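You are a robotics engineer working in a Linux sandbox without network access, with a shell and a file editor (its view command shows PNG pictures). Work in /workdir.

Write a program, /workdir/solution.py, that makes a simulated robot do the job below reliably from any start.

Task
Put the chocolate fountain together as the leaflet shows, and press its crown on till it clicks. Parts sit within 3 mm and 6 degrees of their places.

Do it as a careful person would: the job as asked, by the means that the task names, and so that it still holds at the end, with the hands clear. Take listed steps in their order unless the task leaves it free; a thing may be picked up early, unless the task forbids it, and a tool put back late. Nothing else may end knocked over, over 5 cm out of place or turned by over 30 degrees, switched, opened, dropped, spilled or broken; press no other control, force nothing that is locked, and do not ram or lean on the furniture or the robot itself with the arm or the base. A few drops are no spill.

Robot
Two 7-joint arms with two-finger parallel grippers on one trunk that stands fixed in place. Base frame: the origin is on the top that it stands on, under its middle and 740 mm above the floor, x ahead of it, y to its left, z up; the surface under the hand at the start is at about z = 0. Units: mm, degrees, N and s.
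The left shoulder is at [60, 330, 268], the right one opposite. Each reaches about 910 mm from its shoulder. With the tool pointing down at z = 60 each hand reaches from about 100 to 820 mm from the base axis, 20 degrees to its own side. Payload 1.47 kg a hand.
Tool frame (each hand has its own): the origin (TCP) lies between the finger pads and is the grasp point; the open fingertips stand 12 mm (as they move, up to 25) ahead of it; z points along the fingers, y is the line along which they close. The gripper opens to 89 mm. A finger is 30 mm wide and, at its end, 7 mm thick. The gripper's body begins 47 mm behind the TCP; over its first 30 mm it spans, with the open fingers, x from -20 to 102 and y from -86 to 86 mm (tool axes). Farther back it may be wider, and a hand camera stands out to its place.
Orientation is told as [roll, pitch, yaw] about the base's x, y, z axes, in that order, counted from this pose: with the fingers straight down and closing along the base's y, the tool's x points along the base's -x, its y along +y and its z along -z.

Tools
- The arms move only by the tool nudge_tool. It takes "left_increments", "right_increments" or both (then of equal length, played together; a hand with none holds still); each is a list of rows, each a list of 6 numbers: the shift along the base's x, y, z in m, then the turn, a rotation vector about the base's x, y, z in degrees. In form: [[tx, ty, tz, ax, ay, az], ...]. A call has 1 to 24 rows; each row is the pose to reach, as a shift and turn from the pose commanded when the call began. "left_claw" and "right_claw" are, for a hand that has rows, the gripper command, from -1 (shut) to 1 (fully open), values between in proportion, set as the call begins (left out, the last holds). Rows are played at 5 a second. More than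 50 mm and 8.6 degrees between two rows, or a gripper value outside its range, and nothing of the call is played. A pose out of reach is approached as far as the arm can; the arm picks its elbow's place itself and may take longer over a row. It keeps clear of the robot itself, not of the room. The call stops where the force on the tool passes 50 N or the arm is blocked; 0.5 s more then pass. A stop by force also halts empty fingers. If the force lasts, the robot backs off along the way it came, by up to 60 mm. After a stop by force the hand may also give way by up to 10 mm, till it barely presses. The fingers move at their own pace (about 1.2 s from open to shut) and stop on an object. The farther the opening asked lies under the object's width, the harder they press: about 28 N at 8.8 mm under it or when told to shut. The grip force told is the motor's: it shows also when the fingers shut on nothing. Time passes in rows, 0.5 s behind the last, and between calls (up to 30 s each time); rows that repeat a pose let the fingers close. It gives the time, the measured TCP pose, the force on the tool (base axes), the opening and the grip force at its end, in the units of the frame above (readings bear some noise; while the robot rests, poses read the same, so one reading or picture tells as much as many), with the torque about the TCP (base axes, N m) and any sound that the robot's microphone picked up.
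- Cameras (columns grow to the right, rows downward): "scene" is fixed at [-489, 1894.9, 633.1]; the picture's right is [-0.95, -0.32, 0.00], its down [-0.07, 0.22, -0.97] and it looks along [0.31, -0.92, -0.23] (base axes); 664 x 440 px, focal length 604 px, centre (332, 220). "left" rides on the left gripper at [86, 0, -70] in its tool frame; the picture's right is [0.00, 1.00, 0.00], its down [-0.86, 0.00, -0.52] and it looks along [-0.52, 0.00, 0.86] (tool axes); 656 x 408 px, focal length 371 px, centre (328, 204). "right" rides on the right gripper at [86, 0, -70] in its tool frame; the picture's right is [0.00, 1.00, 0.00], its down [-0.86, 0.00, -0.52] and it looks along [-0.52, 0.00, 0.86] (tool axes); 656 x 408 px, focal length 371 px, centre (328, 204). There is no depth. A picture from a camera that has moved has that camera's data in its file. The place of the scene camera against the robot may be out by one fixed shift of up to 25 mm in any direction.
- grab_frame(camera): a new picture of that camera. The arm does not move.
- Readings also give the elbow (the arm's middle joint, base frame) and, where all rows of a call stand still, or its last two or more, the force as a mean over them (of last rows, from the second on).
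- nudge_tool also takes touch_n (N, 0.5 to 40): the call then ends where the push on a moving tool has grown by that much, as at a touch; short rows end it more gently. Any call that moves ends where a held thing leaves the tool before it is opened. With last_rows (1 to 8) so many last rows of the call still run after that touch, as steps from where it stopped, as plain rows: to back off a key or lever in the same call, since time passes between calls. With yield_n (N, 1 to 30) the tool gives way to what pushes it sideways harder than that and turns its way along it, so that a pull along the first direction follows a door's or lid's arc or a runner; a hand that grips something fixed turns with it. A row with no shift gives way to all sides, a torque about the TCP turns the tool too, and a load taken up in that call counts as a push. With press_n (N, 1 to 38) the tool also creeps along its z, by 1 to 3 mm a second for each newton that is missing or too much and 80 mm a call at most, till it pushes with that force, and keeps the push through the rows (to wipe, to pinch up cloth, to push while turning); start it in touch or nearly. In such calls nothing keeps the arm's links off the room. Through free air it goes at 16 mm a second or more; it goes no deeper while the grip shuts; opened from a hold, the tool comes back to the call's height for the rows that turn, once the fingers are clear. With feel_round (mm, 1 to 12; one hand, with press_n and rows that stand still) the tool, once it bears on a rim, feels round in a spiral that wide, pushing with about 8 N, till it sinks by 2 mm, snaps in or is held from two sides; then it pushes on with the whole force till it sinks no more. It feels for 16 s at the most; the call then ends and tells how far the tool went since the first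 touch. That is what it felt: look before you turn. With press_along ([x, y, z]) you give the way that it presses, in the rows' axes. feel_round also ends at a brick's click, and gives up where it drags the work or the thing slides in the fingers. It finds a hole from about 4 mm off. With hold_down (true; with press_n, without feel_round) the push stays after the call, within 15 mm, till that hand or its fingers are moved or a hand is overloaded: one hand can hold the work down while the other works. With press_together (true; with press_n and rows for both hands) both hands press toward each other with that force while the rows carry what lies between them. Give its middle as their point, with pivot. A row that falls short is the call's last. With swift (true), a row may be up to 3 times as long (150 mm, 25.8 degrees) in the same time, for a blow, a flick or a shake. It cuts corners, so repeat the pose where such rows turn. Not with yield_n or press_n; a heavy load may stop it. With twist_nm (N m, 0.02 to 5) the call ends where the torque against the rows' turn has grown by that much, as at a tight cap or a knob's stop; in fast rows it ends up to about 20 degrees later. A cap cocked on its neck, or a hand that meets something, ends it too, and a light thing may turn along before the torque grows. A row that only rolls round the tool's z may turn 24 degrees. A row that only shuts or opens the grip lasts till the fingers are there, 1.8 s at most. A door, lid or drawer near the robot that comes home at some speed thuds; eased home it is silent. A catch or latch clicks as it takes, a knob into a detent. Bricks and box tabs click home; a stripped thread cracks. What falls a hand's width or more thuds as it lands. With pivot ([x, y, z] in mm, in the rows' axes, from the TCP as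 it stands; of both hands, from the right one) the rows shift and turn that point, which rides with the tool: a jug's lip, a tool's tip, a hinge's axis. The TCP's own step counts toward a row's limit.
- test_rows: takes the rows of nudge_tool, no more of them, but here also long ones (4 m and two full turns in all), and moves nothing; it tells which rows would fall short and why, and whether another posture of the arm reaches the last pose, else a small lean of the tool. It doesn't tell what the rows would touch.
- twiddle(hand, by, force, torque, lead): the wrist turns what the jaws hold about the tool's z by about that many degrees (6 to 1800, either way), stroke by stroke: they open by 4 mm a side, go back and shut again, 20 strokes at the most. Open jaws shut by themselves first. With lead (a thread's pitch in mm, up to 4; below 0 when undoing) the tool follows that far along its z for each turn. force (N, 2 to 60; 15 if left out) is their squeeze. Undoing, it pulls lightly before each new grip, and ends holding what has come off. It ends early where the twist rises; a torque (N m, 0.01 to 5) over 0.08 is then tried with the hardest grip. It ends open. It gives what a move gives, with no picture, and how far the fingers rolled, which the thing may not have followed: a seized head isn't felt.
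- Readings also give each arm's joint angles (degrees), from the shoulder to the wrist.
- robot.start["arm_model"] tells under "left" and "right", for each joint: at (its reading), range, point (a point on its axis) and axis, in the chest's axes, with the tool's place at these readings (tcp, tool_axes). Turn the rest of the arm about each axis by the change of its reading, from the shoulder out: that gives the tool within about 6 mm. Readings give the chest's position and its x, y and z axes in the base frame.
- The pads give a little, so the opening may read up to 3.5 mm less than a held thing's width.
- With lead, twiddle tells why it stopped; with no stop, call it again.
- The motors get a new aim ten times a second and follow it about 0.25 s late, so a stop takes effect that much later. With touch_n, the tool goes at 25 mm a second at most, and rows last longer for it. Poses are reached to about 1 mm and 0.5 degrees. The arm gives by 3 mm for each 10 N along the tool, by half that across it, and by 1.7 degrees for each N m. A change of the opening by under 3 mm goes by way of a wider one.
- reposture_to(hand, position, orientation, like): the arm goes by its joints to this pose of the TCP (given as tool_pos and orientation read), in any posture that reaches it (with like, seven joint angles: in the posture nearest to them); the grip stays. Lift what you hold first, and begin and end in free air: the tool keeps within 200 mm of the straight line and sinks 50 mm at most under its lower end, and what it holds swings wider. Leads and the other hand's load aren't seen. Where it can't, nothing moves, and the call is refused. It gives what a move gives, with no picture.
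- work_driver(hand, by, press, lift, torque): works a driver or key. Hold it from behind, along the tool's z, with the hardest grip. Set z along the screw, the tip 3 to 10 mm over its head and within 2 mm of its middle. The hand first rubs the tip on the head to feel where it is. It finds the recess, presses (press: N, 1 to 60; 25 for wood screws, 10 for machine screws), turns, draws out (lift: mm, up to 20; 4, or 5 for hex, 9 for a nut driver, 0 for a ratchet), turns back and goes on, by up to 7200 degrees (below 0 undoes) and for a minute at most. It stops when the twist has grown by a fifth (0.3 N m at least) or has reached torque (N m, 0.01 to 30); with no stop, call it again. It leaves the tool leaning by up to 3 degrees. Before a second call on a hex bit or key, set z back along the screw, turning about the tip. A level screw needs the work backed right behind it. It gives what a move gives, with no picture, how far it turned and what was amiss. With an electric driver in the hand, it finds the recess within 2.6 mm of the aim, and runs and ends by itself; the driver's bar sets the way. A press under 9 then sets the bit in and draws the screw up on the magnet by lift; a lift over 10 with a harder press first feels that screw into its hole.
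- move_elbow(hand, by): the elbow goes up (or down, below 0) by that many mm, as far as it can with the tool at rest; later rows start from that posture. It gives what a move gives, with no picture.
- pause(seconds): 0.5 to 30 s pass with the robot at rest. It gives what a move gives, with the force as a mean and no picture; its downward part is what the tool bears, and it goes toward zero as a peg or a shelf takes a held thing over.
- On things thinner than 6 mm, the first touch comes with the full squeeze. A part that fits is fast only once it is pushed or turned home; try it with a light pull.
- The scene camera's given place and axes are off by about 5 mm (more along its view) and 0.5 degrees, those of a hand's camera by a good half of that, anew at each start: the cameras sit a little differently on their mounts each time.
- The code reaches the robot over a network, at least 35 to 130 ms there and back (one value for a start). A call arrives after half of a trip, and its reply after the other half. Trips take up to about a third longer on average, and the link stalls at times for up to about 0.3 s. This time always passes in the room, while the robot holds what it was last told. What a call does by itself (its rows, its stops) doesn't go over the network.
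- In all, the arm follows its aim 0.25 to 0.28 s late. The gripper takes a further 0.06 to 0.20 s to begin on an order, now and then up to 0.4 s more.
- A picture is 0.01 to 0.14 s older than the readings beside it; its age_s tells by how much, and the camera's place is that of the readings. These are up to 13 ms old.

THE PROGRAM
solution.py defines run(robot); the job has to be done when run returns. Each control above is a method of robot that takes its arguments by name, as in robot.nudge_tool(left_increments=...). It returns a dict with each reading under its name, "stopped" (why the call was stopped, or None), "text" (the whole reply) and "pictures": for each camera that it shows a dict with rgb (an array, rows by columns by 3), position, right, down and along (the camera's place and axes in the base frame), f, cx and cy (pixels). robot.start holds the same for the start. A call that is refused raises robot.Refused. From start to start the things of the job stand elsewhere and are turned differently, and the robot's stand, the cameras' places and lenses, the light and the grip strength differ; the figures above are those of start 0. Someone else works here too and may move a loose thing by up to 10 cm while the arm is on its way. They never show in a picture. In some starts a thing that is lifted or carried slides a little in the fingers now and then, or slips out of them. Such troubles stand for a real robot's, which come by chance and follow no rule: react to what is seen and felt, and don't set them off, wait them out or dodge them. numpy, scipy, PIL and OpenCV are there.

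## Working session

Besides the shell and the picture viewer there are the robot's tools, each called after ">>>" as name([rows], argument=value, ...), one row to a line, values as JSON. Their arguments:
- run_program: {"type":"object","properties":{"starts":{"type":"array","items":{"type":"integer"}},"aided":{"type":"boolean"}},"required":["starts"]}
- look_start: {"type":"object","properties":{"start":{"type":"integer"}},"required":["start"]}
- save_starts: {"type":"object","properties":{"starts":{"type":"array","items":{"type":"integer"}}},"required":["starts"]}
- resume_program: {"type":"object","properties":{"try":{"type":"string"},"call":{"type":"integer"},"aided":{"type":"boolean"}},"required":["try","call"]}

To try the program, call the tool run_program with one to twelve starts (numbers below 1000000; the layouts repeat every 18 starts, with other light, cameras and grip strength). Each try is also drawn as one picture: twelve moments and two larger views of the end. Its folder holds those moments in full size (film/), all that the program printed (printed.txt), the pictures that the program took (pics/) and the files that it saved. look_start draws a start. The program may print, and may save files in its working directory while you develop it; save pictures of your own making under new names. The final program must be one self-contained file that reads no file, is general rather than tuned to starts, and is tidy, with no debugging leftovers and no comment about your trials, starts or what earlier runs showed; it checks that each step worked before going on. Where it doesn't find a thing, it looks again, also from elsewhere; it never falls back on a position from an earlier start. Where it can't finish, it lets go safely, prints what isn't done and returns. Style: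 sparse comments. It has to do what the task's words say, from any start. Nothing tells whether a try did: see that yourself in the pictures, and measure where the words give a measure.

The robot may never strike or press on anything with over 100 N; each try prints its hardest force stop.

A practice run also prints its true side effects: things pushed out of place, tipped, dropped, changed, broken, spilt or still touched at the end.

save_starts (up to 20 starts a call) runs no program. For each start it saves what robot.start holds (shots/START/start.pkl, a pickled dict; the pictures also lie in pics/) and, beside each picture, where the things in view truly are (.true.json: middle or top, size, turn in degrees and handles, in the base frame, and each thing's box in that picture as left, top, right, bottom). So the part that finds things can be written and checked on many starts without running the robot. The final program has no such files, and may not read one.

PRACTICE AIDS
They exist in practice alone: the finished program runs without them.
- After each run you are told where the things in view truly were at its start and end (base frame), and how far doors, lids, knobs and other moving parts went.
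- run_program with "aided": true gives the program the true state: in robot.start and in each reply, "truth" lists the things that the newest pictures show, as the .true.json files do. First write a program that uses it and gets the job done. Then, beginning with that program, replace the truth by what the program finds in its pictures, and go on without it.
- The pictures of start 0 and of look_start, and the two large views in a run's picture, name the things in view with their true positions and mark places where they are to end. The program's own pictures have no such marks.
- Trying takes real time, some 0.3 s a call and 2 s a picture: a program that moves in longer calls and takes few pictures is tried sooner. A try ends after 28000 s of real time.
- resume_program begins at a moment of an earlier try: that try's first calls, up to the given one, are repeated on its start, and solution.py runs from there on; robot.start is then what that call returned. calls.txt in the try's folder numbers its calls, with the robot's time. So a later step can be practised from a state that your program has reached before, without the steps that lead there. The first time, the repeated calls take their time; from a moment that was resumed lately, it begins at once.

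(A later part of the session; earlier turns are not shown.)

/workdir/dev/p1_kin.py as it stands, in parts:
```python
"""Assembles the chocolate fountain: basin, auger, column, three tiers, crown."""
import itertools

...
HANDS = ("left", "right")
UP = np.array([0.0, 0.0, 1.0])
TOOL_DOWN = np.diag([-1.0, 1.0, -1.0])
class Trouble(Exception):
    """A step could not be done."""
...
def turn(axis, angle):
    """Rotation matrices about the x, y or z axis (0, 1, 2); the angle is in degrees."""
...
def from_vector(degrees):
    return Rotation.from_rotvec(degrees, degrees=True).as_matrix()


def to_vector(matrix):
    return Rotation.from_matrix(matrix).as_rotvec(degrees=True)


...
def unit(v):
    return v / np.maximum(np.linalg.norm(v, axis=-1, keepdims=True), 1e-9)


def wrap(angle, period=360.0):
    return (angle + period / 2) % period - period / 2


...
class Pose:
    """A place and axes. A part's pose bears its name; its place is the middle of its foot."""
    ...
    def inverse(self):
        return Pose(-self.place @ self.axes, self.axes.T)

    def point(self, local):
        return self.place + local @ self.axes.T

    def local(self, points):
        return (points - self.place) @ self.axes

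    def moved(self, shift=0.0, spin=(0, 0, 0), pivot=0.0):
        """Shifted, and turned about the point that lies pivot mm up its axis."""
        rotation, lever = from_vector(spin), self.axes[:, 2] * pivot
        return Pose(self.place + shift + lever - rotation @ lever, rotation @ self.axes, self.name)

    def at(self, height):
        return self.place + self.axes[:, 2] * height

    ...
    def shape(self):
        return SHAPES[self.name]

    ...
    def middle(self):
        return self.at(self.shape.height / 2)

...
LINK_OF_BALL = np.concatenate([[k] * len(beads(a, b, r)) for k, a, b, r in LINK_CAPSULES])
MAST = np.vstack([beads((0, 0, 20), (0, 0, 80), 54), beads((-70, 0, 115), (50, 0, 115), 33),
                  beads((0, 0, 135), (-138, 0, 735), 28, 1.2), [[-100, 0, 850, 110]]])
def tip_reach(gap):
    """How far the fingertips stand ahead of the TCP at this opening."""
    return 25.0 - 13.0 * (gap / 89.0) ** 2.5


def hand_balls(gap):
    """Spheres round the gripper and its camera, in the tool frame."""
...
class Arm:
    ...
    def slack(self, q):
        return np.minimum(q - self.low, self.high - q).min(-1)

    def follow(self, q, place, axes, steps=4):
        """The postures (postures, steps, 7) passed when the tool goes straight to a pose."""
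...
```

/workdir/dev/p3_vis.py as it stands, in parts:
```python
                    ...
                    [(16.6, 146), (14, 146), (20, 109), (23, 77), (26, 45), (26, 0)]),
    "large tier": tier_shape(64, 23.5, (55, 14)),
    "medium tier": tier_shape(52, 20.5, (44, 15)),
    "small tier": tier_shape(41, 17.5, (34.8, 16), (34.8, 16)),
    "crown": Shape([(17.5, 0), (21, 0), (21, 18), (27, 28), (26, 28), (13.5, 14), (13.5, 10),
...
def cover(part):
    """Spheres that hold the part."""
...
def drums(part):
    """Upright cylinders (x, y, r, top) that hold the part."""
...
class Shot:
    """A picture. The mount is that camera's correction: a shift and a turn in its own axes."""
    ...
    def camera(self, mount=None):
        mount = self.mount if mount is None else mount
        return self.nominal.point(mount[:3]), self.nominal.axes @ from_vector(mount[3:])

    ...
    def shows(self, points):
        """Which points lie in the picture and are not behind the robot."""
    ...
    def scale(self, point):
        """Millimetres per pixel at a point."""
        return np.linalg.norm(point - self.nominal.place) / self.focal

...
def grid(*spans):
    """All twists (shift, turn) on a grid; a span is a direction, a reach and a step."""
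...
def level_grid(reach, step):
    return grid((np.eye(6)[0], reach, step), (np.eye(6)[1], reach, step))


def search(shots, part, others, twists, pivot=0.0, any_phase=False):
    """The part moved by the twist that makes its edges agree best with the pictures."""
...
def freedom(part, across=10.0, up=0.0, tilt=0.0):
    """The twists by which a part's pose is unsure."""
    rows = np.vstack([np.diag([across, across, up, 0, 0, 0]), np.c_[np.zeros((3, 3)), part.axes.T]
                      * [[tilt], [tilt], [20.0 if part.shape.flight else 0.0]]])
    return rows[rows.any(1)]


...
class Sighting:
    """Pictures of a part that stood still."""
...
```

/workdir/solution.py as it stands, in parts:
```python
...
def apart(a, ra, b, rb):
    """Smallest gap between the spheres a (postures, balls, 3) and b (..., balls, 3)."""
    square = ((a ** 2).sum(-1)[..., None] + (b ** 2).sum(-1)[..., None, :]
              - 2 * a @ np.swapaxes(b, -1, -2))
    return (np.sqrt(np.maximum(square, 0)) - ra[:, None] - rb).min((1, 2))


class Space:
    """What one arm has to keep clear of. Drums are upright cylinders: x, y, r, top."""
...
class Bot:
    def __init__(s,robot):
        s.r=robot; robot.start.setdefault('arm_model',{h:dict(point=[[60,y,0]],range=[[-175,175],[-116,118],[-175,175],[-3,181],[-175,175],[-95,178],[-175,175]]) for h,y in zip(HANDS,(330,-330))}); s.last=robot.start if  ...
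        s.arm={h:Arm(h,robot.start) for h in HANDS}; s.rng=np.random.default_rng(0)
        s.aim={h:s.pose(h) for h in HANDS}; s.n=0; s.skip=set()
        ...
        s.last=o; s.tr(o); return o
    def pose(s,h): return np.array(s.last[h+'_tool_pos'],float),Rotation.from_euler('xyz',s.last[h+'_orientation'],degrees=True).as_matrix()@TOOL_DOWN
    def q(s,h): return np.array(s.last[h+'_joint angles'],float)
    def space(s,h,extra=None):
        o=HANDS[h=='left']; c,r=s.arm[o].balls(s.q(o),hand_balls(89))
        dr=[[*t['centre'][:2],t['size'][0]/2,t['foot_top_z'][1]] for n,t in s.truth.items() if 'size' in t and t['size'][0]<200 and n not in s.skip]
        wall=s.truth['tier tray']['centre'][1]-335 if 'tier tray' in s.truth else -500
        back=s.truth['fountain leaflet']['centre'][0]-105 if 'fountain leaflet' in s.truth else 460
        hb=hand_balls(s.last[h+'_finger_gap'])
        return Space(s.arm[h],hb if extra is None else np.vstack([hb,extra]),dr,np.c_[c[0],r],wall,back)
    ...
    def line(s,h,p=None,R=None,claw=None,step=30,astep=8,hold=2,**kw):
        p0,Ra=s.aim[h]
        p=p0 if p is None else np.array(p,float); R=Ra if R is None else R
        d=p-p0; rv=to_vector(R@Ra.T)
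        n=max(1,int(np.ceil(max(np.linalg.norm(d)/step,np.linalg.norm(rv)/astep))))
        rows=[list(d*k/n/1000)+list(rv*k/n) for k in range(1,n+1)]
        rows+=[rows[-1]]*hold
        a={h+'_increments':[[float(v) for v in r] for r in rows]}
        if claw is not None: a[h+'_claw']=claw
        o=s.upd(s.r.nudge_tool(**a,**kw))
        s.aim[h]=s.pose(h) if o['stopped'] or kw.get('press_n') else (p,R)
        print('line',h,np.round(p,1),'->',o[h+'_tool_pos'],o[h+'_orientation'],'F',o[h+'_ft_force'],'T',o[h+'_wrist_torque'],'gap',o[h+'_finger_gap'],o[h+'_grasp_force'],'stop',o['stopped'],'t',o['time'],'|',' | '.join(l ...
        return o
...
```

```bash
cd /workdir; cat > dev/p4_cell.py <<'EOF'


# ------------------------------------------------------------------- robot

YAWS = range(0, 360, 15)
# The side wall and the leaflet's foot are taken to be this near, unless parts stand beyond.
NEAREST_WALL, NEAREST_BACK = -490.0, 460.0


def other(hand):
    return HANDS[hand == "left"]


def viewpoints(point, distances, leans, yaws=YAWS):
    """Tool poses whose camera looks at the point."""
    facing = [attitude(yaw, lean) for yaw in yaws for lean in leans]
    return [Pose(point - axes @ CAMERA.at(d), axes) for axes in facing for d in distances]


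def ranked(postures, costs, count=6):
    """The cheapest postures that differ clearly from each other."""
    best = []
    for i in np.argsort(costs):
        if len(best) == count or not np.isfinite(costs[i]):
            break
        if all(np.abs(postures[i] - q).max() > 20 for q in best):
            best.append(postures[i])
    return best


class Cell:
    """The robot, and what it knows of the bench."""

    def __init__(self, robot):
        self.robot, self.reading = robot, robot.start
        self.arms = {hand: Arm(hand, robot.start) for hand in HANDS}
        self.mounts = {hand: np.zeros(6) for hand in HANDS}
        self.sightings = {hand: [] for hand in HANDS}
        self.loads = {}
        self.parts = {}
        self.wall = NEAREST_WALL
        self.clicked = False
        self.rng = np.random.default_rng(0)

    def tool(self, hand):
        angles = Rotation.from_euler("xyz", self.reading[hand + "_orientation"], degrees=True)
        return Pose(self.reading[hand + "_tool_pos"], angles.as_matrix() @ TOOL_DOWN)

    def joints(self, hand):
        return np.array(self.reading[hand + "_joint angles"], float)

    def gap(self, hand):
        return self.reading[hand + "_finger_gap"]

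    def held(self, hand):
        return self.tool(hand) @ self.loads[hand]

    def things(self):
        return [*self.parts.values(), *(self.held(hand) for hand in self.loads)]

    def on_tool(self, hand):
        balls = hand_balls(self.gap(hand))
        return np.vstack([balls, cover(self.loads[hand])]) if hand in self.loads else balls

    def balls(self, hand, postures=None, on_tool=None):
        centres, radii = self.arms[hand].balls(self.joints(hand) if postures is None else postures,
                                               self.on_tool(hand) if on_tool is None else on_tool)
        return np.c_[centres.reshape(-1, 3), np.tile(radii, len(centres))]

    def space(self, hand, gap=None, near=(), alone=False):
        """The room for an arm as it is; or, with a gap, for its bare hand at work on some parts."""
        standing = [(*drum, name in near) for name, part in self.parts.items()
                    for drum in drums(part)]
        if not self.parts:
            standing.append((0, 0, 2000, 120, 0))
        self.wall = min([self.wall] + [part.place[1] - 75 for part in self.parts.values()])
        back = max([NEAREST_BACK] + [self.parts[name].middle[0] + 45 for name in near])
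        others = self.balls(other(hand))
        return Space(self.arms[hand], self.on_tool(hand) if gap is None else hand_balls(gap),
                     standing, others[:(LINK_OF_BALL == 0).sum()] if alone else others,
                     self.wall, back)

    def call(self, control, **arguments):
        """Runs a control, and tells why it was stopped, if it was."""
        self.reading = getattr(self.robot, control)(**arguments)
        for sound in re.findall(r"snap|click|pop", "".join(re.findall("heard.*", self.reading["text"]))):
            self.clicked = sound != "pop"
        for hand, load in list(self.loads.items()):
            if self.gap(hand) < GRIPS[load.name].width * 0.6 - 1:
                del self.loads[hand]
                raise Trouble(f"the {load.name} slipped out of the fingers")
        return self.reading["stopped"]

    def nudge(self, hand, rows, **options):
        rows = [[*(row[:3] / 1000).tolist(), *row[3:].tolist()] for row in np.array(rows, float)]
        return self.call("nudge_tool", **{hand + "_increments": rows}, **options)

    def glide(self, hand, goal, pace=25.0, touch=None):
        """Moves the tool straight to a pose, pace mm a row. Tells whether a touch ended it."""
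        while True:
            tool = self.tool(hand)
            way = np.r_[goal.place - tool.place, to_vector(goal.axes @ tool.axes.T)]
            count = int(max(np.linalg.norm(way[:3]) / pace, np.linalg.norm(way[3:]) / 5)) + 1
            rows = [way * k / count for k in range(1, min(count, 23) + 1)]
            if self.nudge(hand, rows + rows[-1:], **({"touch_n": touch} if touch else {})):
                if touch:
                    return True
                raise Trouble(f"the {hand} hand was stopped")
            if np.linalg.norm(self.tool(hand).place - tool.place - rows[-1][:3]) > 7:
                raise Trouble(f"the {hand} hand fell short")
            if count <= 23:
                return False

    def rise(self, hand, by, pace=25.0):
        self.glide(hand, self.tool(hand).moved(UP * by), pace)

    def set_fingers(self, hand, gap):
        self.nudge(hand, np.zeros((7, 6)), **{hand + "_claw": min(gap / 44.5 - 1, 1.0)})

    def look(self, hand):
        picture = self.robot.grab_frame(camera=hand)["pictures"][hand]
        robot = [self.balls(h, on_tool=hand_balls(self.gap(h))) for h in HANDS]
        return Shot(picture, self.tool(hand), self.mounts[hand], np.vstack(robot + [MAST]))

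    def postures(self, hand, poses):
        return np.vstack([self.arms[hand].postures(pose.place, pose.axes, 12.0) for pose in poses])

    def effort(self, hand, postures):
        return np.abs(postures - self.joints(hand)).max(1) / 150

    def travel(self, hand, postures, costs):
        """Takes an arm to the cheapest of the postures that it finds a way to."""
        for goal in ranked(postures, costs + self.effort(hand, postures)):
            route = self.space(hand).route(self.joints(hand), goal, self.rng,
                                           25 if hand in self.loads else 180)
            try:
                for q in route or ():
                    place, axes = self.arms[hand].tool(q)
                    angles = Rotation.from_matrix(axes[0] @ TOOL_DOWN).as_euler("xyz", degrees=True)
                    if self.call("reposture_to", hand=hand, position=place[0].tolist(),
                                 orientation=angles.tolist(), like=q.tolist()):
                        raise Trouble(f"the {hand} arm was stopped on its way")
            except self.robot.Refused:
                continue
            if route:
                return
        raise Trouble(f"the {hand} arm finds no way")

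    def go(self, hand, poses):
        """Takes the tool to any of the poses, with the other arm making room if it must."""
        postures = self.postures(hand, poses)
        costs = self.space(hand, alone=True).cost(postures)
        self.arrive(hand, postures, costs)

    def arrive(self, hand, postures, costs, passing=None):
        if not np.isfinite(costs).any():
            raise Trouble(f"the {hand} hand cannot get there")
        best = np.argmin(costs + self.effort(hand, postures))
        needed = self.balls(hand, postures[best] if passing is None else passing[best])
        if other(hand) not in self.loads and self.crowding(other(hand), None, needed)[0] > 0.5:
            self.park(other(hand), needed)
        costs = costs + 0.5 * self.space(hand).cost(postures)
        try:
            self.travel(hand, postures, costs)
        except Trouble:
            if other(hand) in self.loads or self.reading["stopped"]:
                raise
            self.park(other(hand), np.vstack([needed, self.balls(hand)]))
            self.travel(hand, postures, costs)

    def crowding(self, hand, postures, needed):
        """How much an arm, in these postures, is in the way of some spheres."""
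        centres, radii = self.arms[hand].balls(self.joints(hand) if postures is None else postures,
                                               self.on_tool(hand))
        moving = np.r_[LINK_OF_BALL, np.ones(len(radii) - len(LINK_OF_BALL))] > 0
        gaps = np.concatenate([apart(c[:, moving], radii[moving], needed[::2, :3], needed[::2, 3])
                               for c in np.array_split(centres, len(centres) // 100 + 1)])
        return (np.maximum(130 - gaps, 0) / 60) ** 2

    def park(self, hand, needed, poses=None):
        """Takes an arm out of the way of some spheres."""
        side = 1 if hand == "left" else -1
        poses = poses or [Pose((x, side * y, z), attitude(yaw, -15)) for yaw in YAWS[::3]
                          for x, y, z in ((330, 340, 380), (360, 200, 420), (260, 520, 380),
                                          (280, 300, 520))]
        postures = self.postures(hand, poses)
        costs = self.space(hand).cost(postures)
        postures, costs = postures[np.argsort(costs)[:300]], np.sort(costs)[:300]
        self.travel(hand, postures, costs + 2 * self.crowding(hand, postures, needed))

    def entries(self, hand, poses, depth, space, twist=False):
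        """Postures from which the tool can go straight down by depth to one of the poses,
        their costs, and the postures passed."""
        arm = self.arms[hand]
        low = self.postures(hand, poses)
        costs = space.cost(low)
        low = low[np.argsort(costs)[:min(100, np.isfinite(costs).sum())]]
        if not len(low):
            return low, np.zeros(0), low
        place, axes = arm.tool(low)
        way = np.concatenate([low[:, None], arm.follow(low, place + UP * depth, axes)], 1)
        high = way[:, -1]
        for angle in (-60, 60) if twist else ():
            way = np.concatenate([way, arm.follow(low, place, turn(2, angle) @ axes, 3)], 1)
        return high, space.cost(way.reshape(-1, 7)).reshape(len(low), -1).mean(1), way[:, ::2]
EOF
cat > dev/p5_job.py <<'EOF'


# --------------------------------------------------------------------- job

class Grip:
    """How a part is held and fitted. A hold is a lean, a point on the pads (tool x, and mm behind
    the fingertips) and that point's height on the part. Heights of the part's foot over the bench:
    hover (clear of the fountain), tight (where the close fit begins) and seat."""

    def __init__(self, width, holds, hover, tight, seat):
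        self.width, self.holds = width, holds
        self.hover, self.tight, self.seat = hover, tight, seat
        self.opening = width + 26

    def tools(self, part, hold):
        """The tool poses, all round the part, that take it by this hold."""
        lean, x, inset, height = hold
        pad = np.array([x, 0, tip_reach(self.width) - inset])
        return [part @ Pose(UP * height - axes @ pad, axes)
                for axes in (attitude(yaw, lean) for yaw in YAWS)]


# Leaning, the hand lets the column pass between its palm and its camera.
COLLAR_HOLD = (-42, -6, 2, 31)
GRIPS = {
    "basin": Grip(26, [(0, 0, 0, 5.5)], 120, 90, 56),
    "auger": Grip(10, [(0, 0, 0, 128.5)], 125, 90, 74),
    "column": Grip(34, [(0, 0, 0, 115), (-30, -2, 14, 133)], 255, 200, 60),
    "large tier": Grip(53, [COLLAR_HOLD], 245, 106, 90),
    "medium tier": Grip(47, [COLLAR_HOLD], 245, 150, 122),
    "small tier": Grip(41, [COLLAR_HOLD], 245, 190, 152),
    "crown": Grip(54, [(-44, -7, 9, 27.5)], 255, 206, 197),
}
APPROACH = 80.0
SURE = 0.35
PROBES = [(0, 0), (0, 0)] + [(r * np.cos(a), r * np.sin(a)) for r, n in ((1.4, 4), (2.6, 6))
                             for a in np.linspace(0, 2 * np.pi, n, endpoint=False) + r]


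class Job(Cell):
    def __init__(self, robot):
        super().__init__(robot)
        self.stack = ["base"]
        self.shares = {}

    def spot(self, shots, part, reach):
        """Measures a standing part that is near where it was; None if it is not there."""
        step = 1.5 * min(shot.scale(part.middle) for shot in shots)
        others = self.things()
        found = search(shots, part, others, level_grid(reach, max(step, reach / 30)),
                       any_phase=True)
        found, share, count = fit(shots, found, others, freedom(part, up=2.0, tilt=1.0))
        return found if share > SURE and count > 30 else None

    def watch(self, hand, name, reach=25.0):
        """Looks at a part till it is seen to stand still. Returns the last picture."""
        seen = None
        for _ in range(8):
            shot = self.look(hand)
            before, seen = seen, self.spot([shot], self.parts[name], reach)
            if seen:
                self.parts[name] = seen
                if before and np.linalg.norm(seen.middle - before.middle) < 1:
                    return shot
            elif not self.find([shot], [name]) and not before and _ > 1:
                break
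            self.call("pause", seconds=0.5)
        del self.parts[name]
        raise Trouble(f"the {name} is not where it was")

    def learn(self, hand, name, shots):
        """Refines a camera's mount, and the part, by close pictures of a part that stood still."""
        sighting = Sighting(self.parts[name], shots, self.things())
        self.sightings[hand].append(sighting)
        calibrate(self.mounts[hand], self.sightings[hand], (4.0, 2.5, 1.5))
        self.parts[name] = sighting.part

    # Taking a part

    def centre(self):
        return self.parts[self.stack[-1]].place * [1, 1, 0]

    def seat_entries(self, hand, load):
        grip = GRIPS[load.name]
        seats = [Pose(self.centre() + UP * grip.seat, turn(2, yaw)) @ load.inverse() for yaw in YAWS]
        return self.entries(hand, seats, grip.hover - grip.seat,
                            self.space(hand, grip.opening, self.stack, alone=True),
                            twist=load.name == "auger")

    def reach_for(self, name):
        """Brings the best suited hand over a part. Returns the hand and its hold on the part."""
        part, grip = self.parts[name], GRIPS[name]
        if part.tilt < 2:
            part = Pose(part.place, None, name)
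        choices = []
        for hand, (rank, hold) in itertools.product(HANDS, enumerate(grip.holds)):
            tools = grip.tools(part, hold)
            taking = self.entries(hand, tools, APPROACH,
                                  self.space(hand, grip.opening, [name], alone=True))
            if np.isfinite(taking[1]).any():
                placing = self.seat_entries(hand, tools[0].inverse() @ part)[1]
                choices.append((taking[1].min() + placing.min(initial=np.inf) + rank,
                                hand, hold, taking))
        cost, hand, hold, taking = min(choices, key=lambda c: c[0], default=(np.inf,) * 4)
        if not np.isfinite(cost):
            raise Trouble(f"no hand can take the {name} to the fountain")
        self.arrive(hand, *taking)
        self.set_fingers(hand, grip.opening)
        return hand, hold

    def grasp_pose(self, hand, name, hold):
        """The tool pose for a hold that is nearest to the tool's attitude."""
        part = self.parts[name]
        part = Pose(part.place, None, name) if part.tilt < 2 else part
        facing = part.axes.T @ self.tool(hand).axes[:, 1]
        yaw = np.degrees(np.arctan2(-facing[0], facing[1]))
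        return GRIPS[name].tools(part.moved(spin=part.axes[:, 2] * yaw), hold)[0]

    def take(self, name):
        grip = GRIPS[name]
        for _ in range(4):
            planned = self.parts[name].middle
            hand, hold = self.reach_for(name)
            high = self.watch(hand, name)
            if np.linalg.norm(self.parts[name].middle - planned) < 15:
                break
        else:
            raise Trouble(f"the {name} does not stay put")
        seen = self.parts[name].middle
        goal = self.grasp_pose(hand, name, hold)
        self.glide(hand, goal.moved(UP * 40), 12)
        low = self.watch(hand, name)
        if np.linalg.norm(self.parts[name].middle - seen) > 5:
            raise Trouble(f"the {name} has moved")
        if len(self.sightings[hand]) < 16:
            self.learn(hand, name, [high, low])
        goal = self.grasp_pose(hand, name, hold)
        if self.glide(hand, goal, 4, touch=5):
            if np.linalg.norm(self.tool(hand).place - goal.place) > 4:
                raise Trouble(f"the fingers met something on the way to the {name}")
            self.rise(hand, 1.0)
        there = self.spot([self.look(hand)], self.parts[name], 8)
        if there and np.linalg.norm(there.middle - self.parts[name].middle) > 5:
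            raise Trouble(f"the {name} has moved")
        self.set_fingers(hand, 0)
        if abs(self.gap(hand) - grip.width) > 4:
            self.set_fingers(hand, grip.opening)
            raise Trouble(f"the fingers missed the {name}")
        self.loads[hand] = self.tool(hand).inverse() @ self.parts.pop(name)
        self.shares[hand] = 1.0
        self.check_load(hand, self.look(hand))
        self.rise(hand, APPROACH, 12)
        return hand

    def check_load(self, hand, shot):
        """Measures how the part sits in the fingers."""
        part, others = self.held(hand), list(self.parts.values())
        twists = freedom(part, across=3.0, up=3.0, tilt=2.0)
        found, share, _ = fit([shot], part, others, twists)
        if share < 0.8 * self.shares[hand]:
            x, y, _ = shot.tool.axes.T
            none, level = np.zeros(3), np.cross(y, part.axes[:, 2])
            pivot = part.local(shot.tool.at(15))[2]
            slid = search([shot], part, others, grid((np.r_[level, none], 4, 0.8),
                                                     (np.r_[part.axes[:, 2], none], 14, 1.0),
                                                     (np.r_[none, y], 9, 1.0)), pivot)
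            found, share = max((found, share), fit([shot], slid, others, twists)[:2],
                               key=lambda f: f[1])
        if share > SURE:
            self.loads[hand], self.shares[hand] = shot.tool.inverse() @ found, share

    # Fitting a part

    def carry(self, hand, centre, height, pace=25.0, touch=None):
        """Moves the held part, upright, to a height over a point."""
        part = self.held(hand)
        upright = part.moved(spin=unit(np.cross(part.axes[:, 2], UP)) * part.tilt)
        goal = Pose(centre + UP * height, upright.axes) @ self.loads[hand].inverse()
        return self.glide(hand, goal, pace, touch)

    def shift_stack(self, part):
        """Notes where a part of the fountain has been seen; the others go with it."""
        shift = (part.place - self.parts[part.name].place) * [1, 1, 0]
        for name in self.stack:
            self.parts[name] = self.parts[name].moved(shift)

    def inspect_base(self, hand):
        """Measures the base from two sides with a free hand."""
        shots, yaws = [], YAWS
        for distance, leans in ((230, (-31, -15)), (150, (-31, -15))):
            seen = self.parts["base"].place
            self.go(hand, viewpoints(self.parts["base"].at(70), [distance], leans, yaws))
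            shots.append(self.watch(hand, "base"))
            facing = self.tool(hand).axes[:, 1]
            yaw = np.degrees(np.arctan2(-facing[0], facing[1]))
            yaws = [y for y in YAWS if abs(wrap(y - yaw)) > 55]
        if np.linalg.norm(self.parts["base"].place - seen) > 6:
            raise Trouble("the base has moved")
        self.learn(hand, "base", shots)

    def bring(self, hand):
        """Brings the held part over the fountain."""
        postures, costs, passing = self.seat_entries(hand, self.loads[hand])
        if self.loads[hand].name == "basin" and np.isfinite(costs).any():
            needed = self.balls(hand, passing[np.argmin(costs + self.effort(hand, postures))])
            self.park(other(hand), needed, viewpoints(self.parts["base"].at(40), (330, 420), (10, 25)))
        self.arrive(hand, postures, costs, passing)

    def aim(self, hand):
        """Measures the held part and the fountain under it, and lines the two up."""
        name = self.loads[hand].name
        for _ in range(5):
            shot = self.look(hand)
            self.check_load(hand, shot)
            if name == "basin":
                seen = self.spot([self.look(other(hand))], self.parts["base"], 12)
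                if not seen or np.linalg.norm((seen.place - self.centre())[:2]) > 4:
                    raise Trouble("the base has moved")
            else:
                mark = self.parts["column" if "column" in self.stack else "basin"]
                others = self.things()
                seen = search([shot], mark, others, level_grid(14, 0.7))
                seen, share, _ = fit([shot], seen, others, freedom(mark))
                if share < SURE:
                    raise Trouble("the fountain has moved")
                self.shift_stack(seen)
            part = self.held(hand)
            if np.linalg.norm((part.place - self.centre())[:2]) < 2 and part.tilt < 1.5:
                return
            self.carry(hand, self.centre(), GRIPS[name].hover - 10, 6)
        raise Trouble(f"the {name} cannot be lined up")

    def foot(self, hand):
        return self.held(hand).place[2]

    def insert(self, hand):
        name = self.loads[hand].name
        grip = GRIPS[name]
        for count, probe in enumerate(PROBES):
            self.aim(hand)
            centre = self.centre() + (*probe, 0)
            if name == "auger":
                self.swivel(hand, 55 if count % 2 else -55)
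            if not self.carry(hand, centre, grip.tight + 8, 5, touch=4):
                self.carry(hand, centre, grip.seat - 4, 2 if grip.tight - grip.seat < 40 else 4, touch=3)
            if name == "auger" and self.foot(hand) < grip.tight + 2:
                self.engage(hand, -1 if count % 2 else 1)
            if self.foot(hand) < grip.seat + 2.5:
                return
            self.rise(hand, grip.hover - 10 - self.foot(hand), 10)
        raise Trouble(f"the {name} does not go on")

    def swivel(self, hand, angle, pace=5.0, **options):
        """Turns the held part about its upright axis."""
        pivot = self.held(hand).place - self.tool(hand).place
        count = int(abs(angle) / pace) + 1
        rows = [(0, 0, 0, 0, 0, angle * k / count) for k in range(1, count + 1)]
        return self.nudge(hand, rows, pivot=pivot.tolist(), **options)

    def engage(self, hand, way):
        """Turns the auger on the drive till its socket takes the square, and lowers it."""
        grip = GRIPS["auger"]
        for _ in range(2):
            if self.swivel(hand, way * 55, 3.0, press_n=4, twist_nm=0.08):
                break
        if self.foot(hand) < grip.tight - 5:
            self.swivel(hand, -way * 8, 3.0)
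            self.glide(hand, self.tool(hand).moved(UP * (grip.seat - 4 - self.foot(hand))), 2, touch=3)

    def release(self, hand):
        part = self.held(hand)
        del self.loads[hand]
        self.parts[part.name] = part
        self.set_fingers(hand, GRIPS[part.name].opening)
        top = max(p.at(p.shape.height)[2] for p in [part] + [self.parts[n] for n in self.stack])
        self.rise(hand, top + 60 - self.tool(hand).place[2], 15)

    def add(self, name):
        hand = next(iter(self.loads), None) or self.take(name)
        if name == "basin":
            self.inspect_base(other(hand))
        self.bring(hand)
        self.insert(hand)
        if name == "crown" and not self.clicked:
            self.glide(hand, self.tool(hand).moved(-5 * UP), 0.7, touch=10)
        self.release(hand)
        seen = self.spot([self.look(hand)], self.parts[name], 4)
        self.parts[name] = Pose(self.centre() + UP * GRIPS[name].seat, self.parts[name].axes, name)
        self.stack.append(name)

    def back_off(self):
        for hand in HANDS:
            if self.tool(hand).place[2] < 260:
                self.rise(hand, 70, 12)

    def survey(self):
        shots = {hand: [] for hand in HANDS}
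        for hand, side in zip(HANDS, (1, -1)):
            self.set_fingers(hand, 89)
        for hand, x, y, yaws in (("right", 300, -330, (150, 165, 180, 195, 210)),
                                 ("left", 250, 100, (75, 90, 105, 120)),
                                 ("left", 300, 350, (165, 180, 195, 210)),
                                 ("right", 250, -110, (240, 255, 270, 285))):
            self.go(hand, viewpoints(np.array([x, y, 0.0]), [440], [-31], yaws))
            shots[hand].append(self.look(hand))
        self.find(sum(shots.values(), []), list(SHAPES))
        for hand in HANDS:
            for part in self.parts.values():
                showing = [s for s in shots[hand] if s.shows(part.middle[None])[0]]
                if showing:
                    self.sightings[hand].append(Sighting(part, showing, self.things()))
            calibrate(self.mounts[hand], self.sightings[hand], (6.0, 4.0, 3.0, 2.0, 1.5))
        for name, part in self.parts.items():
            self.parts[name] = self.spot(sum(shots.values(), []), part, 5) or part

    def assemble(self):
        self.survey()
        for name in GRIPS:
            for attempt in range(5):
                try:
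                    missing = [n for n in ("base", name) if n not in [p.name for p in self.things()]]
                    if missing:
                        self.hunt(missing)
                    self.add(name)
                    break
                except Trouble as trouble:
                    print(f"{name}: {trouble}")
                    self.back_off()
            else:
                raise Trouble(f"the {name} could not be fitted")


def run(robot):
    job = Job(robot)
    try:
        job.assemble()
    except Trouble as trouble:
        print(f"Not done: {trouble}.")
EOF
sed -i 's/^import itertools$/import itertools\nimport re/' dev/p1_kin.py
cat > dev/x_log.py <<'EOF'


import pickle,time,sys
np.set_printoptions(precision=1,suppress=True,linewidth=200)
TRUTH={}
def _true(n):
    for k,t in TRUTH.items():
        if n in k and 'tray' not in k: return t
def _tp(n):
    t=_true(n); return None if t is None else (t['centre'],t['tilt'],t['yaw'])
_D=[0]; _N=[0]
def _fmt(a):
    if isinstance(a,Pose): return f'{a.name or ""}{a.place.round(1).tolist()}t{a.tilt:.1f}'
    if isinstance(a,(str,int,bool)) or a is None: return str(a)
    if isinstance(a,float): return f'{a:.1f}'
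    if isinstance(a,np.ndarray) and a.size<4: return str(a.round(1).tolist())
    return '.'
def _wrap(cls,name):
    f=getattr(cls,name)
    def g(self,*a,**k):
        print('  '*_D[0]+f'[{self.reading["time"]:.0f}] {name}('+','.join(_fmt(x) for x in a)+')'); _D[0]+=1; t0=time.process_time()
        try: return f(self,*a,**k)
        finally:
            _D[0]-=1
            if time.process_time()-t0>4 and _D[0]>0: print('  '*_D[0]+f'  ({name} cpu {time.process_time()-t0:.1f})')
    setattr(cls,name,g)
for _n in 'survey add take reach_for watch learn inspect_base bring aim insert engage release back_off park hunt press_crown set_down'.split():
    if hasattr(Job,_n): _wrap(Job,_n)
_call=Cell.call
def call(self,control,**k):
    old=self.reading
    try: return _call(self,control,**k)
    except self.robot.Refused as e: print('REFUSED',e); raise
    finally:
        r=self.reading
        if r is not old and control!='pause':
            h=k.get('hand') or ('left' if 'left_increments' in k else 'right')
            ex=' | '.join(l for l in r['text'].split('chest axes')[1].split('\n')[1:] if not l.startswith('stopped'))
            st=(r['stopped'] or '').replace('the force on the tool changed by as much as was asked','TOUCH').split('; the commanded')[0]
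            print('  '*_D[0]+f'{control[:3]} {h[0]}',r[h+'_tool_pos'],r[h+'_orientation'],'F',r[h+'_ft_force'],'gap',r[h+'_finger_gap'],
                  (np.round(r[h+'_joint angles']).astype(int).tolist() if control[0]=='r' else ''),(f'foot {self.held(h).place.round(1)}' if h in self.loads else ''),('Tz %.2f'%r[h+'_wrist_torque'][2] if 'pivot' in k else ''),st,ex)
Cell.call=call
_look=Cell.look
def look(self,hand):
    grab=self.robot.grab_frame; box={}
    class R:
        def grab_frame(_,**k): box['o']=grab(**k); return box['o']
    real=self.robot; self.robot=R()
    try: shot=_look(self,hand)
    finally: self.robot=real
    now={t['name']:t for t in box['o'].get('truth') or []}; TRUTH.update(now); _N[0]+=1; shot.n=_N[0]
    tag=sys._getframe(1).f_code.co_name
    pickle.dump(dict(box['o']['pictures'][hand],cam=hand,truth=dict(TRUTH),fresh=list(now),read={k:v for k,v in self.reading.items() if k not in('pictures','truth')},mount=self.mounts[hand].copy(),
        things=[(p.name,p.place,p.axes) for p in self.things()],held=[l.name for l in self.loads.values()]),open('%03d_%s.pkl'%(_N[0],tag),'wb'))
    return shot
Cell.look=look
_fit=fit
def fit(shots,part,*a,**k):
    o=_fit(shots,part,*a,**k); t=_true(part.name); tag=sys._getframe(1).f_code.co_name
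    if tag in ('spot','check_load','aim','seated'):
        print('  '*_D[0]+f'~{tag} #{shots[-1].n}',_fmt(o[0]),f'share {o[1]:.2f} n {o[2]}',*(('err',o[0].middle-t['centre'],'tilt',t['tilt'],'yaw',t['yaw']) if t else ()))
    return o
_cal=calibrate
def calibrate(mount,*a):
    _cal(mount,*a); print('  '*_D[0]+'mount',[round(float(v),2) for v in mount])
calibrate
EOF
cat > dev/x_aid.py <<'EOF'

def _find(self,shots,names):
    ok=True
    for n in names:
        t=_true(n)
        if t is None: print('no truth',n); ok=False; continue
        print('AID',n,t)
        if t['tilt']>10: raise SystemExit('tipped')
        p=Pose([*t['centre'][:2],t['centre'][2]-SHAPES[n].height/2],None,n)
        self.parts[n]=search(shots,p,[],level_grid(3,1),any_phase=True) if n=='auger' else p
    return ok
def _hunt(self,names):
    o=self.robot.grab_frame(camera='scene'); TRUTH.update({t['name']:t for t in o['truth']})
    self.find([self.look('left')],names)
Job.find=_find; Job.hunt=_hunt
EOF
cat > build.sh <<'EOF'
#!/bin/bash
# build.sh [extra dev modules]
cd /workdir; cat dev/p[0-9]*.py $(for m in "$@"; do echo dev/x_$m.py; done) > solution.py; python -c "import ast;ast.parse(open('solution.py').read())"
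EOF
chmod +x build.sh; ./build.sh aid log
cat > dev/fake.py <<'EOF'
import pickle,json,sys,time,glob
for f in sorted(glob.glob('/workdir/dev/p[0-9]*.py')): exec(open(f).read())
np.set_printoptions(precision=1,suppress=True,linewidth=200)
class Fake:
    class Refused(Exception): pass
    def __init__(s,n):
        s.start=pickle.load(open(f'/workdir/shots/{n}/start.pkl','rb')); s.arms={h:Arm(h,s.start) for h in HANDS}
        s.q={h:np.array(s.start[h+'_joint angles']) for h in HANDS}; s.gap={h:89. for h in HANDS}; s.n=0; s.job=None
    def read(s):
        r=dict(stopped=None,text='',time=0)
        for h in HANDS:
            p,a=s.arms[h].tool(s.q[h]); r[h+'_tool_pos']=p[0]; r[h+'_orientation']=Rotation.from_matrix(a[0]@TOOL_DOWN).as_euler('xyz',degrees=True)
            r[h+'_joint angles']=s.q[h]; r[h+'_finger_gap']=s.gap[h]
        return r
    def reposture_to(s,hand,like,**k): s.q[hand]=np.array(like); s.n+=1; return s.read()
    def pause(s,**k): return s.read()
    def nudge_tool(s,**k):
        for h in HANDS:
            if h+'_claw' in k: s.gap[h]=(k[h+'_claw']+1)*44.5 or s.width
            if h+'_increments' in k:
                r=np.array(k[h+'_increments'][-1]); p,a=s.arms[h].tool(s.q[h])
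                q=s.arms[h].follow(s.q[h],p[0]+r[:3]*1000,from_vector(r[3:])@a[0],6)[0,-1]
                if s.arms[h].slack(q)<2: print('  !! limit',h,q)
                else: s.q[h]=q
        return s.read()
def layout(n):
    T={}
    for c in ('scene','left','right'):
        for t in json.load(open(f'/workdir/shots/{n}/pics/000_{c}.true.json'))['things']: T[t['name']]=t
    P={}
    for m in SHAPES:
        for k,t in T.items():
            if m in k and 'tray' not in k: P[m]=Pose([*t['centre'][:2],t['foot_top_z'][0]],None,m)
    P.setdefault('column',Pose([160,380,0],None,'column'))
    return P
class J(Job):
    def look(s,h): return None
    def watch(s,h,n,*a): return None
    def learn(s,*a): pass
    def spot(s,shots,p,r): return p
    def check_load(s,*a): pass
    def aim(s,h): pass
    def engage(s,h,w): s.swivel(h,55);s.swivel(h,55)
    def survey(s):
        for hand, x, y, yaws in SURVEY: s.go(hand, viewpoints(np.array([x, y, 0.0]), [440], [-31], yaws))
        s.parts=s.P
    def take(s,n):
        s.robot.width=GRIPS[n].width; h=super().take(n); s.log.append(f'{n[:4]}:{h[0]}'); return h
    def travel(s,h,Q,c):
        n=s.robot.n; super().travel(h,Q,c)
        if s.robot.n-n>1: s.log.append(f'via{s.robot.n-n-1}')
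    def arrive(s,h,Q,c,p=None):
        if p is not None and len(c): s.log.append(f'{c.min():.1f}')
        super().arrive(h,Q,c,p)
    def park(s,h,*a): s.log.append('P'+h[0]); super().park(h,*a)
def trial(n,seed):
    r=Fake(n); j=J(r); j.P=layout(n); j.log=[]; t0=time.time()
    if seed:
        g=np.random.default_rng(seed*100+n)
        for m in ['base',g.choice([k for k in j.P if k not in('auger','base')])]:
            for _ in range(200):
                a=g.random()*6.28; p=j.P[m].moved(np.array([np.cos(a),np.sin(a),0])*g.uniform(50,100)); R=SHAPES[m].radius+(14 if m=='base' else 0)
                obs=[(q.place[:2],q.shape.radius) for k,q in j.P.items() if k!=m]+[((0,0),75),((60,330),70),((60,-330),70)]
                if all(np.linalg.norm(p.place[:2]-c)>R+rr+3 for c,rr in obs) and 30<p.place[0]<490-R and p.place[1]>-560: j.P[m]=p; j.log.append(f'{m}{p.place[:2]}'); break
    try: j.assemble(); ok='ok'
    except Trouble as e: ok='FAIL '+str(e)
    print(n,seed,ok,f'{time.time()-t0:.0f}s moves {r.n}',' '.join(j.log),flush=True)
if __name__=='__main__':
    for n in eval(sys.argv[1]): trial(n,int(sys.argv[2]))
EOF
python - <<'EOF'
s=open('/workdir/dev/p5_job.py').read()
s=s.replace('''        for hand, x, y, yaws in (("right", 300, -330, (150, 165, 180, 195, 210)),
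                                 ("left", 250, 100, (75, 90, 105, 120)),
                                 ("left", 300, 350, (165, 180, 195, 210)),
                                 ("right", 250, -110, (240, 255, 270, 285))):
''','''        for hand, x, y, yaws in SURVEY:
''').replace('''APPROACH = 80.0''','''SURVEY = [("right", 300, -330, (150, 165, 180, 195, 210)), ("left", 250, 100, (75, 90, 105, 120)),
          ("left", 300, 350, (165, 180, 195, 210)), ("right", 250, -110, (240, 255, 270, 285))]
APPROACH = 80.0''')
open('/workdir/dev/p5_job.py','w').write(s)
EOF
export OMP_NUM_THREADS=1 OPENBLAS_NUM_THREADS=1; (python dev/fake.py "range(0,18,2)" 0 > /tmp/a.txt 2>&1 &  python dev/fake.py "range(1,18,2)" 0 > /tmp/b.txt 2>&1; wait); cat /tmp/a.txt /tmp/b.txt
```

```text
0 0 ok 9s moves 43 via1 0.1 basi:l via1 Pr via1 0.0 via1 0.0 Pl auge:r 0.0 via1 0.2 Pl via1 colu:r 0.0 via2 0.2 Pr larg:l 0.0 Pr via1 0.0 Pl medi:r 0.0 Pl via1 0.2 Pr via1 smal:l 0.0 via1 0.8 crow:r 0.0 Pl via1 via1
2 0 ok 16s moves 45 via2 0.3 Pl basi:r via2 via1 Pl via2 0.0 via1 0.0 Pl auge:r 0.0 0.4 Pl colu:r 0.0 0.1 Pr via1 larg:l 0.0 via1 0.0 Pl via1 medi:r 0.0 Pl via1 0.1 Pr via1 smal:l 0.0 via1 0.1 Pl crow:r 0.0 Pl via1
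basin: the left arm finds no way
basin: the left arm finds no way
  !! limit right [999. 999. 999. 999. 999. 999. 999.]
4 0 FAIL the right hand fell short 13s moves 6 0.4 Pl basi:r
basin: the left arm finds no way
basin: the left arm finds no way
6 0 ok 17s moves 48 via1 0.1 basi:r via1 via2 Pl via1 0.0 0.0 Pl via2 auge:r 0.0 via1 0.1 Pl colu:r 0.0 0.1 Pr via1 via1 larg:l 0.0 via1 0.0 Pl medi:r 0.0 Pl via1 0.1 Pr via2 smal:l 0.0 Pr via1 0.7 Pr via2 crow:l 0.0 Pr
8 0 ok 7s moves 35 0.4 basi:l Pr via1 0.0 via1 0.2 Pl auge:r 0.0 via1 0.0 colu:r 0.0 via1 0.1 Pr via1 larg:l 0.0 via1 0.0 medi:r 0.0 Pl via1 0.3 smal:r 0.0 via1 0.1 Pr via1 crow:l 0.0 via1
crown: the right arm finds no way
crown: the right arm finds no way
crown: the right arm finds no way
crown: the right arm finds no way
crown: the right arm finds no way
10 0 FAIL the crown could not be fitted 9s moves 36 via1 0.6 basi:l Pr 0.1 via1 0.0 Pl auge:r 0.0 via1 0.0 colu:r 0.0 via1 0.0 via1 larg:r 0.0 via1 0.1 via1 medi:r 0.0 via1 0.1 Pr via1 smal:l 0.0 via1 1.1 Pl 1.1 Pl 1.1 Pl 1.1 Pl 1.1 Pl
12 0 ok 8s moves 38 via1 0.8 via1 basi:l Pr 1.0 via1 0.1 Pl via1 auge:r 0.0 Pl 0.7 Pl colu:r 0.0 via1 0.0 Pr via1 via1 larg:l 0.0 via1 0.0 Pr medi:l 0.0 0.0 Pr smal:l 0.0 0.1 Pl crow:r 0.0 Pl via1
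basin: the left arm finds no way
basin: the left arm finds no way
14 0 ok 15s moves 46 via1 0.2 Pl basi:r via2 via2 via1 Pl via1 0.0 0.0 Pl auge:r 0.0 via1 0.0 Pl colu:r 0.0 via1 0.1 Pr via1 larg:l 0.0 via1 0.0 via1 medi:r 0.0 Pl via1 0.2 Pr via1 smal:l 0.0 via1 1.3 via1 crow:r 0.0 Pl via1
basin: the left arm finds no way
basin: the left arm finds no way
  !! limit right [999. 999. 999. 999. 999. 999. 999.]
16 0 FAIL the right hand fell short 27s moves 13 via2 0.3 Pl basi:r via2 via1 Pl
basin: the left arm finds no way
  !! limit right [999. 999. 999. 999. 999. 999. 999.]
1 0 FAIL the right hand fell short 5s moves 10 via1 0.5 Pl via1 basi:r via1
basin: the left arm finds no way
basin: the left arm finds no way
3 0 ok 13s moves 42 via1 0.3 Pl basi:r via2 via2 via1 Pl via1 0.0 0.0 Pl auge:r 0.0 2.0 Pl colu:r 0.0 via1 0.1 Pr via1 larg:l 0.0 0.0 medi:r 0.0 Pl via1 0.0 Pr via1 smal:l 0.0 via1 0.1 crow:r 0.0 Pl via1
5 0 ok 8s moves 35 0.2 basi:l via1 Pr 0.0 0.0 Pl auge:r 0.0 via1 0.0 Pl colu:r 0.0 0.2 Pr via1 larg:l 0.0 Pr 0.0 Pl via1 medi:r 0.0 Pl via1 0.1 via1 smal:r 0.0 via1 0.0 crow:r 0.0 via1
7 0 ok 7s moves 35 0.0 basi:l Pr via1 0.0 Pr via1 0.0 auge:l 0.0 Pr 0.4 colu:l 0.0 Pr 0.0 via1 larg:l 0.0 Pr via1 0.0 Pl medi:r 0.0 via2 0.0 via1 smal:r 0.0 via1 0.4 crow:r 0.0 via1
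basin: the left arm finds no way
basin: the left arm finds no way
basin: the left arm finds no way
basin: the left arm finds no way
basin: the left arm finds no way
9 0 FAIL the basin could not be fitted 42s moves 28 0.3 basi:l Pr via1 1.0 Pr Pr 1.0 Pr via1 Pr 1.0 Pr Pr 1.0 Pr via1 Pr 1.0 Pr
basin: the left arm finds no way
basin: the right arm finds no way
basin: the right arm finds no way
  !! limit right [999. 999. 999. 999. 999. 999. 999.]
11 0 FAIL the right hand fell short 19s moves 29 via1 0.2 Pl basi:r via2 via1 Pl via2 0.1 Pl via2 via2 via1 Pl via2 0.1 Pl via2
basin: the left arm finds no way
basin: the right arm finds no way
  !! limit right [999. 999. 999. 999. 999. 999. 999.]
13 0 FAIL the right hand fell short 18s moves 25 via1 0.4 Pl via1 basi:r via2 via2 Pl via1 via2 Pl via2 0.2 Pl via2
15 0 ok 9s moves 37 0.6 basi:l Pr 0.0 via1 0.2 Pl via1 auge:r 0.0 0.1 Pl colu:r 0.0 via1 0.0 via1 larg:l 0.0 Pr via1 0.0 medi:r 0.0 Pl via1 0.1 smal:r 0.0 via1 0.1 Pr via2 via1 crow:l 0.0 via1
basin: the left arm finds no way
basin: the left arm finds no way
17 0 ok 17s moves 35 0.1 basi:r via1 via2 Pl 0.0 0.0 Pl auge:r 0.0 via1 0.0 colu:l 0.0 Pr 0.2 larg:l 0.0 0.0 Pl medi:r 0.0 Pl via1 0.2 Pr via1 smal:l 0.0 0.1 crow:r 0.0 Pl via1
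```

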